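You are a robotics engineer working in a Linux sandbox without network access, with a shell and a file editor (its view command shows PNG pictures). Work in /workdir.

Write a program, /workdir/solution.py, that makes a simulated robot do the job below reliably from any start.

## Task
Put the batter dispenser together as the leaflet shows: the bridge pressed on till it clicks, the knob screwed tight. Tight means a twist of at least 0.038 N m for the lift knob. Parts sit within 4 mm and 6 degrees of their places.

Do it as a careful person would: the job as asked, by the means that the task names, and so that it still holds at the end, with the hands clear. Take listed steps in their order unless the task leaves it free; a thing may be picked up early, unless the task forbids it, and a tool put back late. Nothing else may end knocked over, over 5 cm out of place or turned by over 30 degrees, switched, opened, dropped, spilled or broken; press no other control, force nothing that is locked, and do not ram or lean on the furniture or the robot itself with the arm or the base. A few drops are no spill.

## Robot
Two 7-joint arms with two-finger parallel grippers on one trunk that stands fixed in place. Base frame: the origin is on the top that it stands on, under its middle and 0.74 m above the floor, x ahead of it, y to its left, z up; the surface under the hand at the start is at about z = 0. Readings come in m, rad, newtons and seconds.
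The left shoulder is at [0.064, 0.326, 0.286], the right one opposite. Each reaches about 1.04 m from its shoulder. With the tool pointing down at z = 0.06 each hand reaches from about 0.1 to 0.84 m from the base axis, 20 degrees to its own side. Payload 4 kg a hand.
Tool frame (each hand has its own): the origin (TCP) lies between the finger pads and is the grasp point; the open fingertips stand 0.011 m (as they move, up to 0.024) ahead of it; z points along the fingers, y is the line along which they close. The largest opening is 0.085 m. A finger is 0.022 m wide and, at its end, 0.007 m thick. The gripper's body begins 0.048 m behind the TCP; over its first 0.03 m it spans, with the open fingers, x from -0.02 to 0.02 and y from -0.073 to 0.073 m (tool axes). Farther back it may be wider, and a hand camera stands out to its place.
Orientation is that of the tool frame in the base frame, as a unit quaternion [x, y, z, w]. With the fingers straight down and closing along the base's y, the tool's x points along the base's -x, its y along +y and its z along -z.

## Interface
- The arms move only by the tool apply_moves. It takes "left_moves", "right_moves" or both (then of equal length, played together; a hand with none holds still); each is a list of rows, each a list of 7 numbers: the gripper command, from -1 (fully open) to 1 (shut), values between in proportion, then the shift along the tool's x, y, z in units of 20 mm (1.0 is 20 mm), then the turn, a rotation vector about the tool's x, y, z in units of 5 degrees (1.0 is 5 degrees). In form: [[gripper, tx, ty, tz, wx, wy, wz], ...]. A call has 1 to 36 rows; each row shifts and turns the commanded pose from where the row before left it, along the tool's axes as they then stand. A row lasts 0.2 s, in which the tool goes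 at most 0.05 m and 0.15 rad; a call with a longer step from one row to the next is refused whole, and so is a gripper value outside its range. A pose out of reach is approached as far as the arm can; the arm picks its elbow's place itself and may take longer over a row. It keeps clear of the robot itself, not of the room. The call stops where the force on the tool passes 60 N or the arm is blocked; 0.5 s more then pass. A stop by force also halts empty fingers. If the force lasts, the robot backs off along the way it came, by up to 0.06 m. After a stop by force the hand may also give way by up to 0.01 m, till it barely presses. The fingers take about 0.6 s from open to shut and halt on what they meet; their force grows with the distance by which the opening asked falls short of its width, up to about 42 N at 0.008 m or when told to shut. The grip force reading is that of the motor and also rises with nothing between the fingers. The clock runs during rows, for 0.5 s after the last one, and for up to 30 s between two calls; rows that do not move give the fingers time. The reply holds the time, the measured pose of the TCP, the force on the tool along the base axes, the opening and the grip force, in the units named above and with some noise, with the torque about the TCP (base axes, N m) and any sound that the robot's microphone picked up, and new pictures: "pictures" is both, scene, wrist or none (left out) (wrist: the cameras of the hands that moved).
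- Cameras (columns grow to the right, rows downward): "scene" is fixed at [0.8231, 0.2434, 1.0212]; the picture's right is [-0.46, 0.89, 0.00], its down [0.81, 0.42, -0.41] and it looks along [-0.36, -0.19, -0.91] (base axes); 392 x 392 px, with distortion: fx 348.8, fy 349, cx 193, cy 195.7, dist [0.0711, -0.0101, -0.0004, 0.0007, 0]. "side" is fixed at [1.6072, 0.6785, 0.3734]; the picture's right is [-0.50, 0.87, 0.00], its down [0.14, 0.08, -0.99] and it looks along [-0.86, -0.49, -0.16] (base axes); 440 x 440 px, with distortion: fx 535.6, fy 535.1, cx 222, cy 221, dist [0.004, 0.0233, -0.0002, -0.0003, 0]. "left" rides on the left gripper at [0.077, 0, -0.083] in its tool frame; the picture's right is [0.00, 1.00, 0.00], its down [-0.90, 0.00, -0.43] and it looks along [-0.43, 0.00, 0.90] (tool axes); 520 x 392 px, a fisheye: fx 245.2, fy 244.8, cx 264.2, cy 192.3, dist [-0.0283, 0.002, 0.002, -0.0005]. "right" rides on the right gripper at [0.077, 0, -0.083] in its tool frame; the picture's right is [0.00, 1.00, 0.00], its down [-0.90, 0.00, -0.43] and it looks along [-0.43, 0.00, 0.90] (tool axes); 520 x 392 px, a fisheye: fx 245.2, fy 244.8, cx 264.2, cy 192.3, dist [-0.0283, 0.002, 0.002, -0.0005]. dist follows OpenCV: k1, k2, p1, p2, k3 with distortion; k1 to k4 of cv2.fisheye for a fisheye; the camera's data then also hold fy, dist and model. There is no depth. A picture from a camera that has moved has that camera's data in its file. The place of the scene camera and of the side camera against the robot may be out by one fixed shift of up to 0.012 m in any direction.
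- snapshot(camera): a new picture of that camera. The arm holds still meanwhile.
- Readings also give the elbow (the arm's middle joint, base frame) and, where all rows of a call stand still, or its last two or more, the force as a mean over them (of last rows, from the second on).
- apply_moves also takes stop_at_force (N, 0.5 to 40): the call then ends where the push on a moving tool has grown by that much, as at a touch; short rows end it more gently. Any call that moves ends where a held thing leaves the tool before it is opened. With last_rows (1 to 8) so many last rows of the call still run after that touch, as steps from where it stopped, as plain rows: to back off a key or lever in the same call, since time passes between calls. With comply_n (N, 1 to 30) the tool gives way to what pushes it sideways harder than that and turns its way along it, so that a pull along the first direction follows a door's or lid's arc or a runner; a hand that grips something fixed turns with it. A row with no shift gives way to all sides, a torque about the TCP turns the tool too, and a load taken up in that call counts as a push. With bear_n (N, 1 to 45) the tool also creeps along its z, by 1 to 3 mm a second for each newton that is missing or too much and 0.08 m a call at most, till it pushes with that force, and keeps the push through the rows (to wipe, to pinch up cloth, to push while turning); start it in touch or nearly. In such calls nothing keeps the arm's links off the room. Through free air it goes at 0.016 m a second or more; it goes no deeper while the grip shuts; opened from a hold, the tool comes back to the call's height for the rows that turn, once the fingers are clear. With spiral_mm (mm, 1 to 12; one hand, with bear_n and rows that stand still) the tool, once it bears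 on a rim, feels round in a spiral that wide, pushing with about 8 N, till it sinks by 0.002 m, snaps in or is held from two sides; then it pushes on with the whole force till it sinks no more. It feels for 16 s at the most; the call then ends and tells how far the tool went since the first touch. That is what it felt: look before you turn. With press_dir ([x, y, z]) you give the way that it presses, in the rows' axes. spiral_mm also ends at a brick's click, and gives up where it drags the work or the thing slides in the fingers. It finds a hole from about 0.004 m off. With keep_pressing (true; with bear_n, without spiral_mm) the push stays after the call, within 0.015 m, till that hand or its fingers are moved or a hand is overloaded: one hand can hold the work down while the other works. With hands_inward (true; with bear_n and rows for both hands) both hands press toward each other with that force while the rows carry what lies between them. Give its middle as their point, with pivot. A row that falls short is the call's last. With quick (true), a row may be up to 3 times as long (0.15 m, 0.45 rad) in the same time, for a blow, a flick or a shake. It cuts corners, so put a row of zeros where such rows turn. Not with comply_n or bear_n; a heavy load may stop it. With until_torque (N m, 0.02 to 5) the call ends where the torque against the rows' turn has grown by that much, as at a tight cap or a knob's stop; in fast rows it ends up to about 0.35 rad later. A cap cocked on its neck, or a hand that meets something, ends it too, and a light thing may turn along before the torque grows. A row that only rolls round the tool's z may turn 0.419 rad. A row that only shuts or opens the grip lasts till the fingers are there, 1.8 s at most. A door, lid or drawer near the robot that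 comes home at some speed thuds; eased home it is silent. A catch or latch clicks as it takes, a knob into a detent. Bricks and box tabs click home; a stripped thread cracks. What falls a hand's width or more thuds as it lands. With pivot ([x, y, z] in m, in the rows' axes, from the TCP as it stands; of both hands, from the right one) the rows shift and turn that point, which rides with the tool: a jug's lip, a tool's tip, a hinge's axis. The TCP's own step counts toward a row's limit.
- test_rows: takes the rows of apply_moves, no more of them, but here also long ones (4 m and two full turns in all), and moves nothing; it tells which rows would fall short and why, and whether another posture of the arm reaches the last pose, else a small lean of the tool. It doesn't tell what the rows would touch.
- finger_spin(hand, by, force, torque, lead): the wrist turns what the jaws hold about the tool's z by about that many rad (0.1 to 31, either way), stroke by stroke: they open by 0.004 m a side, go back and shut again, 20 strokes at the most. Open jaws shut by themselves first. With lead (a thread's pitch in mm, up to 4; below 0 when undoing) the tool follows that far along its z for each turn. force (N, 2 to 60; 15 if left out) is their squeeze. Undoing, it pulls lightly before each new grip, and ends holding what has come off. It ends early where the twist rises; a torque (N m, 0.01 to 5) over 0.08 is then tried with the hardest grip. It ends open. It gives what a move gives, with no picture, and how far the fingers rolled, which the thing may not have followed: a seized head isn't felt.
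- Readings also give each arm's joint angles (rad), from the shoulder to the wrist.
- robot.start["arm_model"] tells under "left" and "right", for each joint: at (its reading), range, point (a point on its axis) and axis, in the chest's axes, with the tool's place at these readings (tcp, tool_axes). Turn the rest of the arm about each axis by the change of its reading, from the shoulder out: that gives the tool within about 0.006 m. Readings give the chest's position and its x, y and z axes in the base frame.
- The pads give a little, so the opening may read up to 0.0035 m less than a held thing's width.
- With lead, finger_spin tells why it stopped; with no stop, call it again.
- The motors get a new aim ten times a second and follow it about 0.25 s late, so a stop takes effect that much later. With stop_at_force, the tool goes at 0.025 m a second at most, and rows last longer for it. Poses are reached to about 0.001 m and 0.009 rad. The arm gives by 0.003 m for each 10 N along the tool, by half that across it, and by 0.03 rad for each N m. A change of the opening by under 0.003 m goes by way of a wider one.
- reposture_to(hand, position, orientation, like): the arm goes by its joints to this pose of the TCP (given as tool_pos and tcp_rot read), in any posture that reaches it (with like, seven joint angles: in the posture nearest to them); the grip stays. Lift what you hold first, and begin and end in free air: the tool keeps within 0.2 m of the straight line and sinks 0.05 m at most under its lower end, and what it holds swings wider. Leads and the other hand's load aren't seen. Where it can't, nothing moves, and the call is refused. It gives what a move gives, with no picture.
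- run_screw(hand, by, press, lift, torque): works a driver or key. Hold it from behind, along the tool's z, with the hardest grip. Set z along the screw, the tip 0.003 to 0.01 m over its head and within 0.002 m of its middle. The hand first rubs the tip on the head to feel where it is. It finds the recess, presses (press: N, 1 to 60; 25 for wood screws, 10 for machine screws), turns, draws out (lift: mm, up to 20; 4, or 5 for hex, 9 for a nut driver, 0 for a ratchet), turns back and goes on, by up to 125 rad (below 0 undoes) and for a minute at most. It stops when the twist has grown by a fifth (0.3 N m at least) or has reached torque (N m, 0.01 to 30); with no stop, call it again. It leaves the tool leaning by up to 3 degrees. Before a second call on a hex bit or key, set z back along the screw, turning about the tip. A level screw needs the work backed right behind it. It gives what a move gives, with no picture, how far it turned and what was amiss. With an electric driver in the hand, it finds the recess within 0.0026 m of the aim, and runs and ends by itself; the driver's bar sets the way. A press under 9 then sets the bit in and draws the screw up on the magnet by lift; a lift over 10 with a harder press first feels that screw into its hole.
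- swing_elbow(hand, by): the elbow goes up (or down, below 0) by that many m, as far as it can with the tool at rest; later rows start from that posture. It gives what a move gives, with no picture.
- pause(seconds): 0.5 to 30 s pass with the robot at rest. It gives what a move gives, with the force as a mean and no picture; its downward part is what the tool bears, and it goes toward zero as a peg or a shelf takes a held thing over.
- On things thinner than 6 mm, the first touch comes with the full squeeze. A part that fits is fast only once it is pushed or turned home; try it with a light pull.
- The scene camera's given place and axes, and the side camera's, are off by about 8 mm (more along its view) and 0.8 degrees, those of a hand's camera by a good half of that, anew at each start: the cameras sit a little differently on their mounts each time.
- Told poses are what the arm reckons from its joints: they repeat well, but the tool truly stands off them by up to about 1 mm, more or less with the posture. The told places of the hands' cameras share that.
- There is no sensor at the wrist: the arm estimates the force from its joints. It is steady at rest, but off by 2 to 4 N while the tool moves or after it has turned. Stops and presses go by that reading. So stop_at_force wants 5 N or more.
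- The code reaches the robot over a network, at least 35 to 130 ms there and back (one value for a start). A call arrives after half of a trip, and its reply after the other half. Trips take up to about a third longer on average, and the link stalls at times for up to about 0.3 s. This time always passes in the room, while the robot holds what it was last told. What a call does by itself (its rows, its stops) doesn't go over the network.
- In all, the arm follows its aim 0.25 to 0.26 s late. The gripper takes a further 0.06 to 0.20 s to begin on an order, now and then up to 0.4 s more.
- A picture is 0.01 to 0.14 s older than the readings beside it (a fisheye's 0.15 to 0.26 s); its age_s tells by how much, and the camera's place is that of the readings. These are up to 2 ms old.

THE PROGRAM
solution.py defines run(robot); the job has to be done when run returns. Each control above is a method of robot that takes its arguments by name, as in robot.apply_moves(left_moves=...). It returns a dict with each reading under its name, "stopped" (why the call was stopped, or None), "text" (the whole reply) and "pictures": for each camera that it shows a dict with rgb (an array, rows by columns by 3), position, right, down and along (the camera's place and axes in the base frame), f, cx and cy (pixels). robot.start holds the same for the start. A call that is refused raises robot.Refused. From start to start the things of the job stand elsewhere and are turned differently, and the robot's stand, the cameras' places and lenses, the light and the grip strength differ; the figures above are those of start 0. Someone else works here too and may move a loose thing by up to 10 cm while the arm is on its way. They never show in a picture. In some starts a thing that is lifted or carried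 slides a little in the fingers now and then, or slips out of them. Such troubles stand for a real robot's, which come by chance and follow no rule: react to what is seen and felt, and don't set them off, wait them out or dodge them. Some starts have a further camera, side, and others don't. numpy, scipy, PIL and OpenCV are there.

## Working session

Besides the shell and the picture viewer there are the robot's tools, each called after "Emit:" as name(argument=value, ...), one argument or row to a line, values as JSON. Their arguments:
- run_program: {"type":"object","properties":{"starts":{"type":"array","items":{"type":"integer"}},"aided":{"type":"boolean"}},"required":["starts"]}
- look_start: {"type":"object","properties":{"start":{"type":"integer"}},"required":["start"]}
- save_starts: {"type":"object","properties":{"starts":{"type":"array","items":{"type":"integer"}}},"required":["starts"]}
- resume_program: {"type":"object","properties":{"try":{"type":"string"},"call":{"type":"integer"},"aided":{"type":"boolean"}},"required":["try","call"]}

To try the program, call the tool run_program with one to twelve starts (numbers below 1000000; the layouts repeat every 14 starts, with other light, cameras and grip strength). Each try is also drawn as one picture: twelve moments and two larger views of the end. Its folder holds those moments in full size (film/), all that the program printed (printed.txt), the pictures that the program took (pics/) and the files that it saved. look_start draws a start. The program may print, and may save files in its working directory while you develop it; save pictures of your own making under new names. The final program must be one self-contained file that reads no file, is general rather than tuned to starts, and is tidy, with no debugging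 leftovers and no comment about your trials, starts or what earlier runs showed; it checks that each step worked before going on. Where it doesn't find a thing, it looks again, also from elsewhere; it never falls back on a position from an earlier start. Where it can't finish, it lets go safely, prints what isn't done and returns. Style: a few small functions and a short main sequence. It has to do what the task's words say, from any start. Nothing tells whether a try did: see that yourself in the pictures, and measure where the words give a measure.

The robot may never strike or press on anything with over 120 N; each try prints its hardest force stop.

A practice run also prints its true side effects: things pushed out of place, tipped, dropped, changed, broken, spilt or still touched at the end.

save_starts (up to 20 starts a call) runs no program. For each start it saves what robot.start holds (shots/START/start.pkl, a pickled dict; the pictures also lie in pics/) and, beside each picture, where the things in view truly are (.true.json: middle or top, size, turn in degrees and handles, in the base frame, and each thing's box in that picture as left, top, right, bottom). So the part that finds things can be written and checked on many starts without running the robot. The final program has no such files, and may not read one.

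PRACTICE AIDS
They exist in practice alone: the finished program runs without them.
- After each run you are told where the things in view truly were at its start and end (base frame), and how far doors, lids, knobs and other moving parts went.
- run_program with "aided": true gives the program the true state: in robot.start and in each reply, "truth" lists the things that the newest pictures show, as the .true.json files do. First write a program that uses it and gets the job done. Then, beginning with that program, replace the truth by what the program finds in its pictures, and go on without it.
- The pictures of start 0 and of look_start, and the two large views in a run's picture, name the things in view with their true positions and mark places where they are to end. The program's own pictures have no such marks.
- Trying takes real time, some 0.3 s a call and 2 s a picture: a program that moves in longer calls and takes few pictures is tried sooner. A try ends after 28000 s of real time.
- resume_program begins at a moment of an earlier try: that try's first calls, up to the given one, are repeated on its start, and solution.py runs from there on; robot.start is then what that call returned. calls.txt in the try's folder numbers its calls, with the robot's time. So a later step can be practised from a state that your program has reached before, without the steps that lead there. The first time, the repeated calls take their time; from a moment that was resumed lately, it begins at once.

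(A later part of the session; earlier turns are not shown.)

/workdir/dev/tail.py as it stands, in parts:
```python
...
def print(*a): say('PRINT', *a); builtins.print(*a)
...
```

Emit:
run_program(
  starts=[174,175,176,177,178,179,180,181,182,183,184,185],
)

```text
start 174: the program ran to its end; ended at 1128 s after 463 calls; force stops 0; side effects: none; picture: runs/059_start174/film.png
truly, at the start (base frame, m): dispenser stand middle [0.231, 0.011, 0.089], turned 78.0 degrees; drip cup middle [0.391, -0.237, 0.015], turned 91.0 degrees; hoop bracket middle [0.285, 0.221, 0.017], turned 54.0 degrees; batter hopper middle [0.264, 0.411, 0.069], turned -104.0 degrees; valve rod middle [0.289, -0.224, 0.096], turned -103.0 degrees; valve spring middle [0.28, -0.265, 0.045], turned -103.0 degrees; guide bridge middle [0.255, -0.127, 0.014], turned -150.0 degrees; lift knob middle [0.27, -0.306, 0.04], turned -103.0 degrees; leaflet middle [0.501, 0.025, 0.133], turned -90.0 degrees; draining pot middle [0.264, 0.411, 0.052], turned -104.0 degrees; parts block middle [0.28, -0.265, 0.023], turned -103.0 degrees
truly, at the end (base frame, m): dispenser stand middle [0.231, 0.011, 0.089], turned 78.0 degrees; drip cup middle [0.246, 0.008, 0.027], turned 108.0 degrees; hoop bracket middle [0.229, 0.011, 0.156], turned 78.0 degrees; batter hopper middle [0.244, 0.007, 0.113], turned 173.0 degrees; valve rod middle [0.245, 0.008, 0.145], turned -105.0 degrees; valve spring middle [0.245, 0.008, 0.153], turned -97.0 degrees; guide bridge middle [0.245, 0.007, 0.177], turned -102.0 degrees; lift knob middle [0.247, 0.007, 0.239], turned -85.0 degrees
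Trying again: the bridge slipped out.

start 175: the program ran to its end; ended at 1100 s after 443 calls; force stops 0; side effects: none; picture: runs/059_start175/film.png
truly, at the start (base frame, m): dispenser stand middle [0.177, 0.027, 0.089], turned 86.0 degrees; drip cup middle [0.354, 0.062, 0.015], turned -29.0 degrees; hoop bracket middle [0.264, 0.251, 0.017], turned 31.0 degrees; batter hopper middle [0.196, 0.507, 0.069], turned -74.0 degrees; valve rod middle [0.316, -0.207, 0.096], turned -57.0 degrees; valve spring middle [0.339, -0.242, 0.045], turned -57.0 degrees; guide bridge middle [0.2, -0.147, 0.014], turned -114.0 degrees; lift knob middle [0.362, -0.277, 0.04], turned -57.0 degrees; leaflet middle [0.568, 0.158, 0.133], turned -91.0 degrees; parts block middle [0.339, -0.242, 0.023], turned -57.0 degrees
truly, at the end (base frame, m): dispenser stand middle [0.177, 0.027, 0.089], turned 86.0 degrees; drip cup middle [0.192, 0.026, 0.027], turned -33.0 degrees; hoop bracket middle [0.174, 0.027, 0.156], turned 86.0 degrees; batter hopper middle [0.192, 0.026, 0.113], turned 162.0 degrees; valve rod middle [0.193, 0.026, 0.145], turned -82.0 degrees; valve spring middle [0.193, 0.026, 0.153], turned -21.0 degrees; guide bridge middle [0.193, 0.025, 0.177], turned -94.0 degrees; lift knob middle [0.194, 0.025, 0.239], turned -65.0 degrees

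start 176: the program ran to its end; ended at 1072 s after 445 calls; force stops 0; side effects: none; picture: runs/059_start176/film.png
truly, at the start (base frame, m): dispenser stand middle [0.246, 0.008, 0.089], turned -55.0 degrees; drip cup middle [0.438, -0.301, 0.015], turned 43.0 degrees; hoop bracket middle [0.356, 0.288, 0.017], turned 66.0 degrees; batter hopper middle [0.424, 0.46, 0.069], turned -92.0 degrees; valve rod middle [0.289, -0.18, 0.096], turned -61.0 degrees; valve spring middle [0.31, -0.216, 0.045], turned -61.0 degrees; guide bridge middle [0.423, 0.116, 0.014], turned 89.0 degrees; lift knob middle [0.331, -0.253, 0.04], turned -61.0 degrees; leaflet middle [0.584, -0.017, 0.133], turned -93.0 degrees; parts block middle [0.31, -0.217, 0.023], turned -61.0 degrees; draining pot middle [0.424, 0.46, 0.052], turned -92.0 degrees
truly, at the end (base frame, m): dispenser stand middle [0.246, 0.008, 0.089], turned -55.0 degrees; drip cup middle [0.233, 0.0, 0.027], turned -147.0 degrees; hoop bracket middle [0.248, 0.01, 0.156], turned -55.0 degrees; batter hopper middle [0.235, -0.001, 0.113], turned -178.0 degrees; valve rod middle [0.234, -0.001, 0.145], turned -44.0 degrees; valve spring middle [0.235, -0.002, 0.153], turned -37.0 degrees; guide bridge middle [0.234, -0.001, 0.177], turned 126.0 degrees; lift knob middle [0.233, -0.002, 0.239], turned -40.0 degrees

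start 177: the program ran to its end; ended at 1035 s after 419 calls; force stops 0; side effects: none; picture: runs/059_start177/film.png
truly, at the start (base frame, m): dispenser stand middle [0.172, -0.012, 0.089], turned -94.0 degrees; drip cup middle [0.126, -0.142, 0.015], turned -26.0 degrees; hoop bracket middle [0.024, 0.195, 0.017], turned -91.0 degrees; batter hopper middle [0.299, 0.218, 0.06], turned -15.0 degrees; valve rod middle [0.167, -0.337, 0.096], turned -71.0 degrees; valve spring middle [0.181, -0.377, 0.045], turned -71.0 degrees; guide bridge middle [0.294, -0.172, 0.014], turned 101.0 degrees; lift knob middle [0.195, -0.417, 0.04], turned -71.0 degrees; leaflet middle [0.482, -0.084, 0.133], turned -95.0 degrees
truly, at the end (base frame, m): dispenser stand middle [0.172, -0.012, 0.089], turned -94.0 degrees; drip cup middle [0.158, -0.01, 0.027], turned -90.0 degrees; hoop bracket middle [0.175, -0.012, 0.156], turned -94.0 degrees; batter hopper middle [0.156, -0.011, 0.113], turned -2.0 degrees; valve rod middle [0.155, -0.011, 0.145], turned -60.0 degrees; valve spring middle [0.154, -0.011, 0.153], turned -46.0 degrees; guide bridge middle [0.155, -0.011, 0.177], turned 88.0 degrees; lift knob middle [0.154, -0.011, 0.239], turned -70.0 degrees

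start 178: the program ran to its end; ended at 1044 s after 425 calls; force stops 0; side effects: none; picture: runs/059_start178/film.png
truly, at the start (base frame, m): dispenser stand middle [0.441, -0.08, 0.089], turned 118.0 degrees; drip cup middle [0.147, 0.038, 0.015], turned 144.0 degrees; hoop bracket middle [0.63, 0.17, 0.017], turned -131.0 degrees; batter hopper middle [0.915, 0.005, 0.069], turned -174.0 degrees; valve rod middle [0.202, -0.141, 0.096], turned -170.0 degrees; valve spring middle [0.161, -0.149, 0.045], turned -170.0 degrees; guide bridge middle [0.36, 0.175, 0.014], turned 15.0 degrees; lift knob middle [0.12, -0.156, 0.04], turned -170.0 degrees; leaflet middle [0.485, -0.318, 0.133], turned 180.0 degrees; parts block middle [0.161, -0.149, 0.023], turned -170.0 degrees
truly, at the end (base frame, m): dispenser stand middle [0.441, -0.08, 0.089], turned 118.0 degrees; drip cup middle [0.455, -0.073, 0.027], turned 66.0 degrees; hoop bracket middle [0.439, -0.081, 0.156], turned 118.0 degrees; batter hopper middle [0.454, -0.073, 0.113], turned 123.0 degrees; valve rod middle [0.455, -0.073, 0.145], turned -152.0 degrees; valve spring middle [0.455, -0.074, 0.153], turned -143.0 degrees; guide bridge middle [0.455, -0.073, 0.177], turned -62.0 degrees; lift knob middle [0.456, -0.072, 0.239], turned -147.0 degrees

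start 179: the program ran to its end; ended at 1046 s after 435 calls; force stops 0; side effects: none; picture: runs/059_start179/film.png
truly, at the start (base frame, m): dispenser stand middle [0.504, 0.098, 0.089], turned -3.0 degrees; drip cup middle [0.373, 0.182, 0.015], turned -67.0 degrees; hoop bracket middle [0.728, 0.054, 0.017], turned 90.0 degrees; batter hopper middle [0.906, -0.095, 0.069], turned -153.0 degrees; valve rod middle [0.298, -0.146, 0.096], turned 172.0 degrees; valve spring middle [0.256, -0.14, 0.045], turned 172.0 degrees; guide bridge middle [0.33, -0.019, 0.014], turned 56.0 degrees; lift knob middle [0.215, -0.135, 0.04], turned 172.0 degrees; leaflet middle [0.442, -0.316, 0.133], turned -176.0 degrees; parts block middle [0.256, -0.14, 0.023], turned 172.0 degrees
truly, at the end (base frame, m): dispenser stand middle [0.504, 0.098, 0.089], turned -3.0 degrees; drip cup middle [0.504, 0.083, 0.027], turned -159.0 degrees; hoop bracket middle [0.504, 0.101, 0.156], turned -3.0 degrees; batter hopper middle [0.503, 0.083, 0.113], turned -99.0 degrees; valve rod middle [0.503, 0.082, 0.145], turned -163.0 degrees; valve spring middle [0.503, 0.081, 0.153], turned -168.0 degrees; guide bridge middle [0.503, 0.082, 0.177], turned -3.0 degrees; lift knob middle [0.503, 0.081, 0.239], turned -144.0 degrees

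start 180: the program ran to its end; ended at 1057 s after 427 calls; force stops 0; side effects: none; picture: runs/059_start180/film.png
truly, at the start (base frame, m): dispenser stand middle [0.22, 0.225, 0.089], turned -93.0 degrees; drip cup middle [0.495, -0.122, 0.015], turned -38.0 degrees; hoop bracket middle [0.69, 0.136, 0.017], turned -147.0 degrees; batter hopper middle [0.733, -0.126, 0.06], turned 7.0 degrees; valve rod middle [0.314, -0.055, 0.096], turned 152.0 degrees; valve spring middle [0.277, -0.035, 0.045], turned 152.0 degrees; guide bridge middle [0.445, 0.051, 0.014], turned -155.0 degrees; lift knob middle [0.24, -0.016, 0.04], turned 152.0 degrees; parts block middle [0.277, -0.035, 0.023], turned 152.0 degrees; leaflet middle [0.51, -0.305, 0.133], turned -179.0 degrees
truly, at the end (base frame, m): dispenser stand middle [0.22, 0.225, 0.089], turned -93.0 degrees; drip cup middle [0.205, 0.226, 0.027], turned 170.0 degrees; hoop bracket middle [0.222, 0.226, 0.156], turned -93.0 degrees; batter hopper middle [0.205, 0.225, 0.113], turned 67.0 degrees; valve rod middle [0.204, 0.226, 0.145], turned 166.0 degrees; valve spring middle [0.204, 0.226, 0.153], turned 167.0 degrees; guide bridge middle [0.204, 0.225, 0.177], turned -93.0 degrees; lift knob middle [0.203, 0.226, 0.239], turned 153.0 degrees

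start 181: the program ran to its end; ended at 1060 s after 455 calls; force stops 0; side effects: none; picture: runs/059_start181/film.png
truly, at the start (base frame, m): dispenser stand middle [0.474, 0.011, 0.089], turned 136.0 degrees; drip cup middle [0.297, 0.132, 0.015], turned -70.0 degrees; hoop bracket middle [0.693, 0.057, 0.017], turned 100.0 degrees; batter hopper middle [0.74, -0.109, 0.06], turned -27.0 degrees; valve rod middle [0.308, -0.03, 0.096], turned -173.0 degrees; valve spring middle [0.266, -0.035, 0.045], turned -173.0 degrees; guide bridge middle [0.552, -0.142, 0.014], turned -5.0 degrees; lift knob middle [0.225, -0.04, 0.04], turned -173.0 degrees; leaflet middle [0.514, -0.319, 0.133], turned 177.0 degrees; parts block middle [0.266, -0.035, 0.023], turned -173.0 degrees
truly, at the end (base frame, m): dispenser stand middle [0.474, 0.011, 0.089], turned 136.0 degrees; drip cup middle [0.483, 0.022, 0.027], turned -128.0 degrees; hoop bracket middle [0.472, 0.009, 0.156], turned 136.0 degrees; batter hopper middle [0.484, 0.021, 0.113], turned -10.0 degrees; valve rod middle [0.484, 0.022, 0.145], turned -178.0 degrees; valve spring middle [0.484, 0.022, 0.153], turned 159.0 degrees; guide bridge middle [0.485, 0.022, 0.177], turned -44.0 degrees; lift knob middle [0.485, 0.023, 0.239], turned 158.0 degrees
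Trying again: the hoop slipped out.

start 182: the program ran to its end; ended at 1047 s after 453 calls; force stops 0; side effects: none; picture: runs/059_start182/film.png
truly, at the start (base frame, m): dispenser stand middle [0.475, 0.078, 0.089], turned -98.0 degrees; drip cup middle [0.422, -0.071, 0.015], turned -139.0 degrees; hoop bracket middle [0.682, 0.134, 0.017], turned -9.0 degrees; batter hopper middle [0.869, -0.015, 0.069], turned -171.0 degrees; valve rod middle [0.223, -0.084, 0.096], turned -175.0 degrees; valve spring middle [0.181, -0.088, 0.045], turned -175.0 degrees; guide bridge middle [0.292, 0.152, 0.014], turned -169.0 degrees; lift knob middle [0.139, -0.091, 0.04], turned -175.0 degrees; leaflet middle [0.609, -0.313, 0.133], turned -179.0 degrees; parts block middle [0.181, -0.088, 0.023], turned -175.0 degrees
truly, at the end (base frame, m): dispenser stand middle [0.475, 0.078, 0.089], turned -98.0 degrees; drip cup middle [0.461, 0.08, 0.027], turned -44.0 degrees; hoop bracket middle [0.478, 0.078, 0.156], turned -98.0 degrees; batter hopper middle [0.46, 0.08, 0.113], turned -119.0 degrees; valve rod middle [0.459, 0.081, 0.145], turned -133.0 degrees; valve spring middle [0.459, 0.08, 0.153], turned -117.0 degrees; guide bridge middle [0.458, 0.081, 0.177], turned 83.0 degrees; lift knob middle [0.457, 0.081, 0.239], turned -115.0 degrees

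start 183: the program ran to its end; ended at 1100 s after 431 calls; force stops 0; side effects: none; picture: runs/059_start183/film.png
truly, at the start (base frame, m): dispenser stand middle [0.263, 0.077, 0.089], turned -84.0 degrees; drip cup middle [0.401, 0.022, 0.015], turned 10.0 degrees; hoop bracket middle [0.222, 0.264, 0.017], turned -72.0 degrees; batter hopper middle [0.255, 0.456, 0.069], turned -105.0 degrees; valve rod middle [0.268, -0.212, 0.096], turned -114.0 degrees; valve spring middle [0.251, -0.25, 0.045], turned -114.0 degrees; guide bridge middle [0.117, 0.02, 0.014], turned -61.0 degrees; lift knob middle [0.234, -0.289, 0.04], turned -114.0 degrees; leaflet middle [0.587, 0.073, 0.133], turned -88.0 degrees; parts block middle [0.251, -0.25, 0.023], turned -114.0 degrees; draining pot middle [0.255, 0.456, 0.052], turned -105.0 degrees
truly, at the end (base frame, m): dispenser stand middle [0.263, 0.077, 0.089], turned -84.0 degrees; drip cup middle [0.248, 0.076, 0.027], turned 47.0 degrees; hoop bracket middle [0.265, 0.078, 0.156], turned -84.0 degrees; batter hopper middle [0.248, 0.075, 0.113], turned 179.0 degrees; valve rod middle [0.247, 0.075, 0.145], turned -103.0 degrees; valve spring middle [0.246, 0.074, 0.153], turned -96.0 degrees; guide bridge middle [0.247, 0.075, 0.177], turned -84.0 degrees; lift knob middle [0.245, 0.075, 0.239], turned -92.0 degrees

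start 184: the program ran to its end; ended at 1580 s after 689 calls; force stops 0; side effects: none; picture: runs/059_start184/film.png
truly, at the start (base frame, m): dispenser stand middle [0.213, 0.133, 0.089], turned -159.0 degrees; drip cup middle [0.396, 0.11, 0.015], turned -114.0 degrees; hoop bracket middle [0.44, -0.066, 0.017], turned -65.0 degrees; batter hopper middle [0.829, -0.073, 0.069], turned -153.0 degrees; valve rod middle [0.174, -0.097, 0.096], turned -170.0 degrees; valve spring middle [0.133, -0.105, 0.045], turned -170.0 degrees; guide bridge middle [0.551, 0.132, 0.014], turned 51.0 degrees; lift knob middle [0.091, -0.112, 0.04], turned -170.0 degrees; leaflet middle [0.597, -0.281, 0.133], turned -177.0 degrees; parts block middle [0.133, -0.105, 0.023], turned -170.0 degrees
truly, at the end (base frame, m): dispenser stand middle [0.213, 0.133, 0.089], turned -159.0 degrees; drip cup middle [0.208, 0.147, 0.027], turned -92.0 degrees; hoop bracket middle [0.214, 0.131, 0.156], turned -159.0 degrees; batter hopper middle [0.797, -0.195, 0.034], turned 9.0 degrees; valve rod middle [0.174, -0.097, 0.096], turned -170.0 degrees; valve spring middle [0.133, -0.105, 0.045], turned -170.0 degrees; guide bridge middle [0.551, 0.132, 0.014], turned 51.0 degrees; lift knob middle [0.091, -0.112, 0.04], turned -170.0 degrees
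Trying again: the hopper slipped out.
Trying again: the hand did not get to the hopper.
Trying again: the hand did not get to the hopper.
Trying again: the hand did not get to the hopper.
Trying again: the hopper is not where it was.
Trying again: the hand did not get to the hopper.
Trying again: the hopper is not where it was.
Trying again: the hopper slipped out.
Trying again: the hopper is not where it was.
Trying again: the hopper slipped out.
Not done: too many tries failed. Not mounted: hopper, rod, spring, bridge, knob.

start 185: the program ran to its end; ended at 1025 s after 431 calls; force stops 0; side effects: none; picture: runs/059_start185/film.png
truly, at the start (base frame, m): dispenser stand middle [0.548, -0.087, 0.089], turned -80.0 degrees; drip cup middle [0.1, 0.101, 0.015], turned -130.0 degrees; hoop bracket middle [0.498, 0.203, 0.017], turned -161.0 degrees; batter hopper middle [0.836, 0.065, 0.069], turned -163.0 degrees; valve rod middle [0.324, -0.094, 0.096], turned -166.0 degrees; valve spring middle [0.283, -0.105, 0.045], turned -166.0 degrees; guide bridge middle [0.375, 0.014, 0.014], turned -114.0 degrees; lift knob middle [0.242, -0.115, 0.04], turned -166.0 degrees; leaflet middle [0.433, -0.321, 0.133], turned 179.0 degrees; parts block middle [0.283, -0.105, 0.023], turned -166.0 degrees; draining pot middle [0.836, 0.065, 0.052], turned -163.0 degrees
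truly, at the end (base frame, m): dispenser stand middle [0.548, -0.087, 0.089], turned -80.0 degrees; drip cup middle [0.532, -0.09, 0.027], turned 105.0 degrees; hoop bracket middle [0.55, -0.086, 0.156], turned -80.0 degrees; batter hopper middle [0.533, -0.089, 0.113], turned 177.0 degrees; valve rod middle [0.533, -0.09, 0.145], turned 168.0 degrees; valve spring middle [0.533, -0.089, 0.153], turned 176.0 degrees; guide bridge middle [0.532, -0.09, 0.177], turned -81.0 degrees; lift knob middle [0.531, -0.09, 0.239], turned 173.0 degrees
```

```bash
cd /workdir/runs; cmp ../solution.py 059_start185/solution.py && echo same; grep -nE "open\(|pickle|truth|note\(|say\(|print\(" ../solution.py; python - <<'E'
import cv2,numpy as np,glob,os
fs=sorted(glob.glob('059_start184/pics/*.png'))
fs=[f for f in fs if int(os.path.basename(f)[:3])>165]
print(len(fs)); fs=[fs[int(i)] for i in np.linspace(0,len(fs)-1,30)]
ims=[]
for f in fs:
    i=cv2.imread(f); i=(255*(i/255)**.75).astype(np.uint8); i=cv2.resize(i,None,fx=.6,fy=.6,interpolation=cv2.INTER_AREA)
    cv2.putText(i,os.path.basename(f)[:5],(3,16),0,.55,(0,255,255),2); ims.append(i)
cv2.imwrite('/tmp/m1.png',np.vstack([np.hstack(ims[i:i+6]) for i in range(0,30,6)]))
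E
```

```text
same
1500:            print(f"Trying again: {trouble}.")
1507:    print(f"Not done: {reason}. Not mounted: {', '.join(left) or 'nothing'}.")
104
```

View /tmp/m1.png

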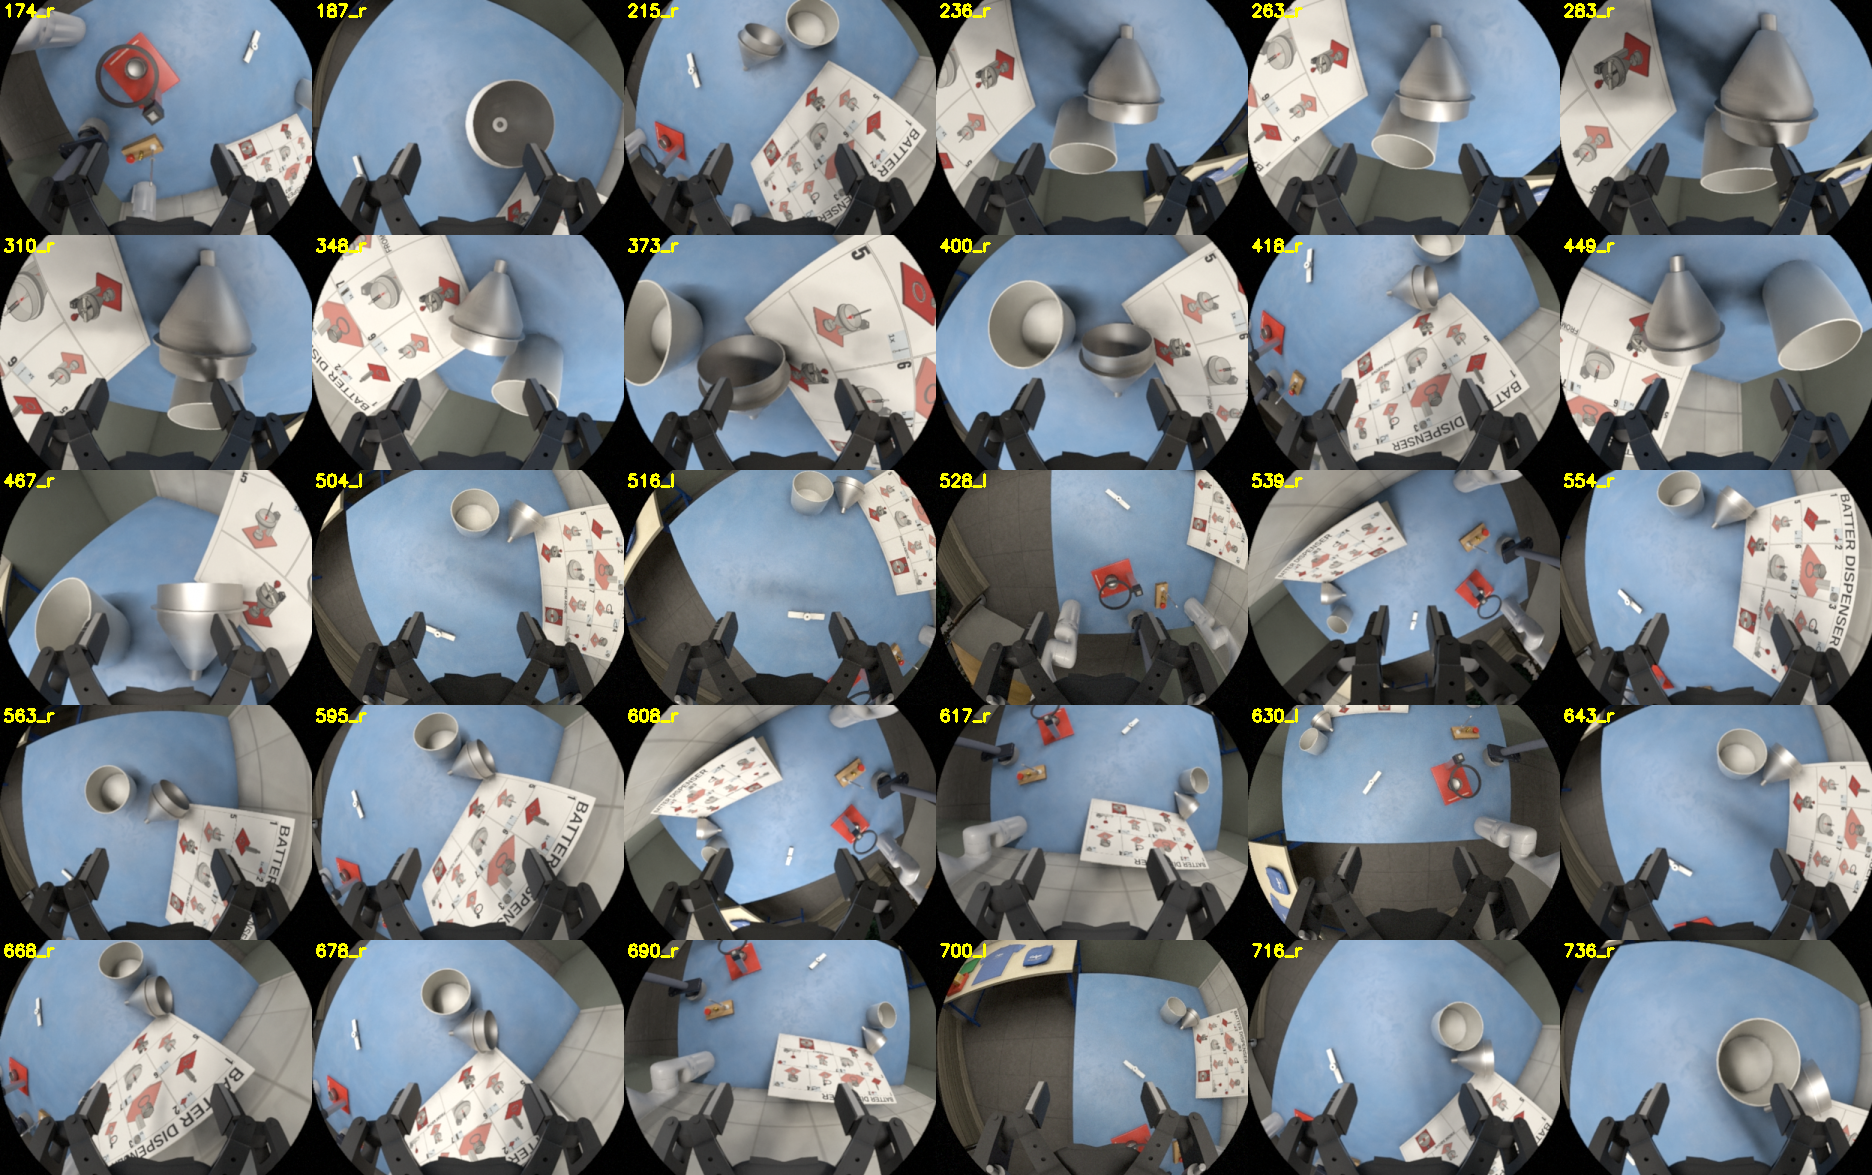

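View /workdir/runs/059_start184/film.png

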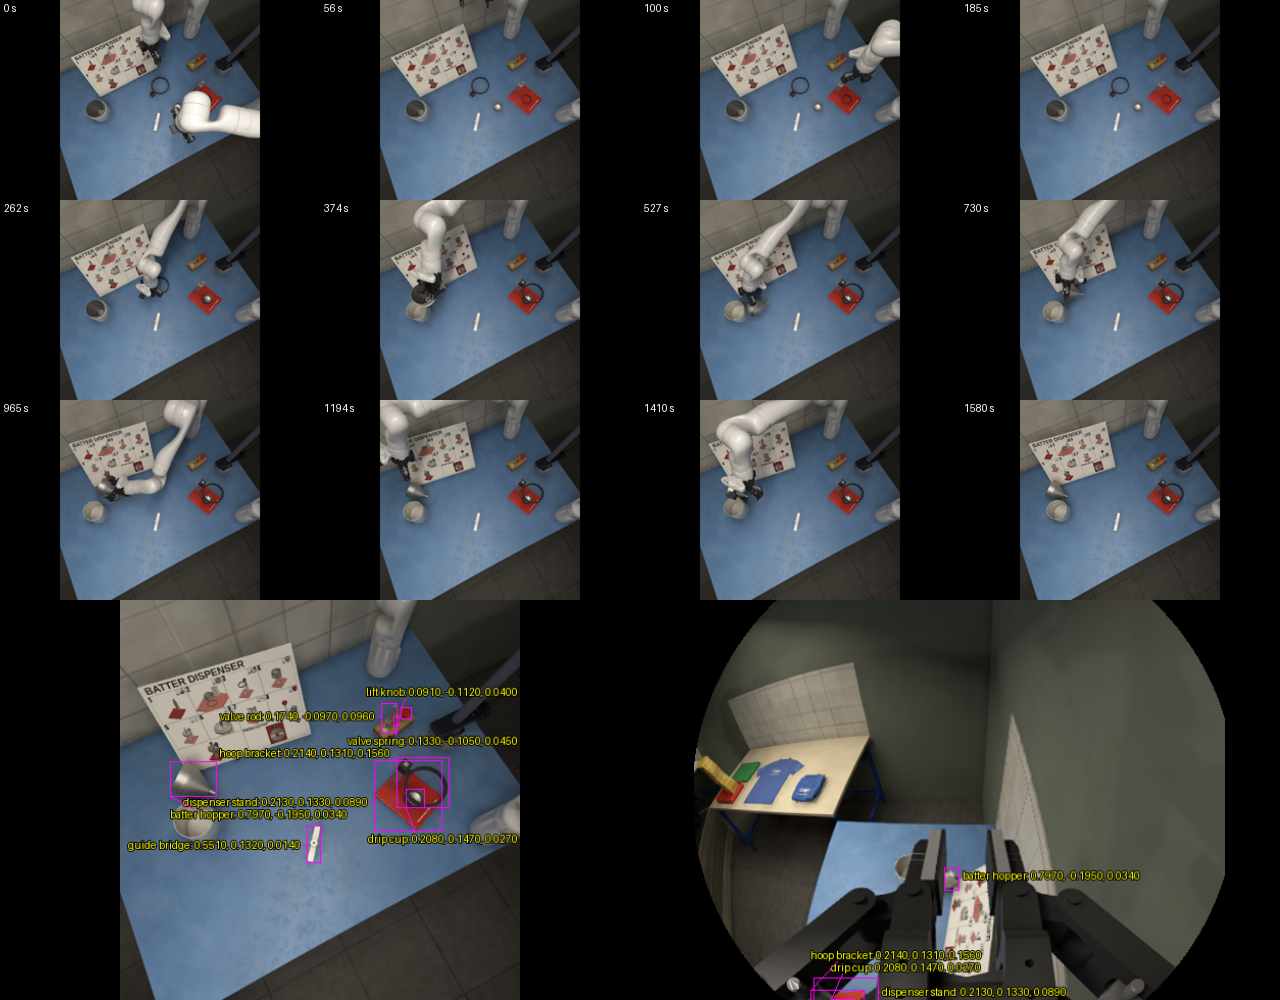

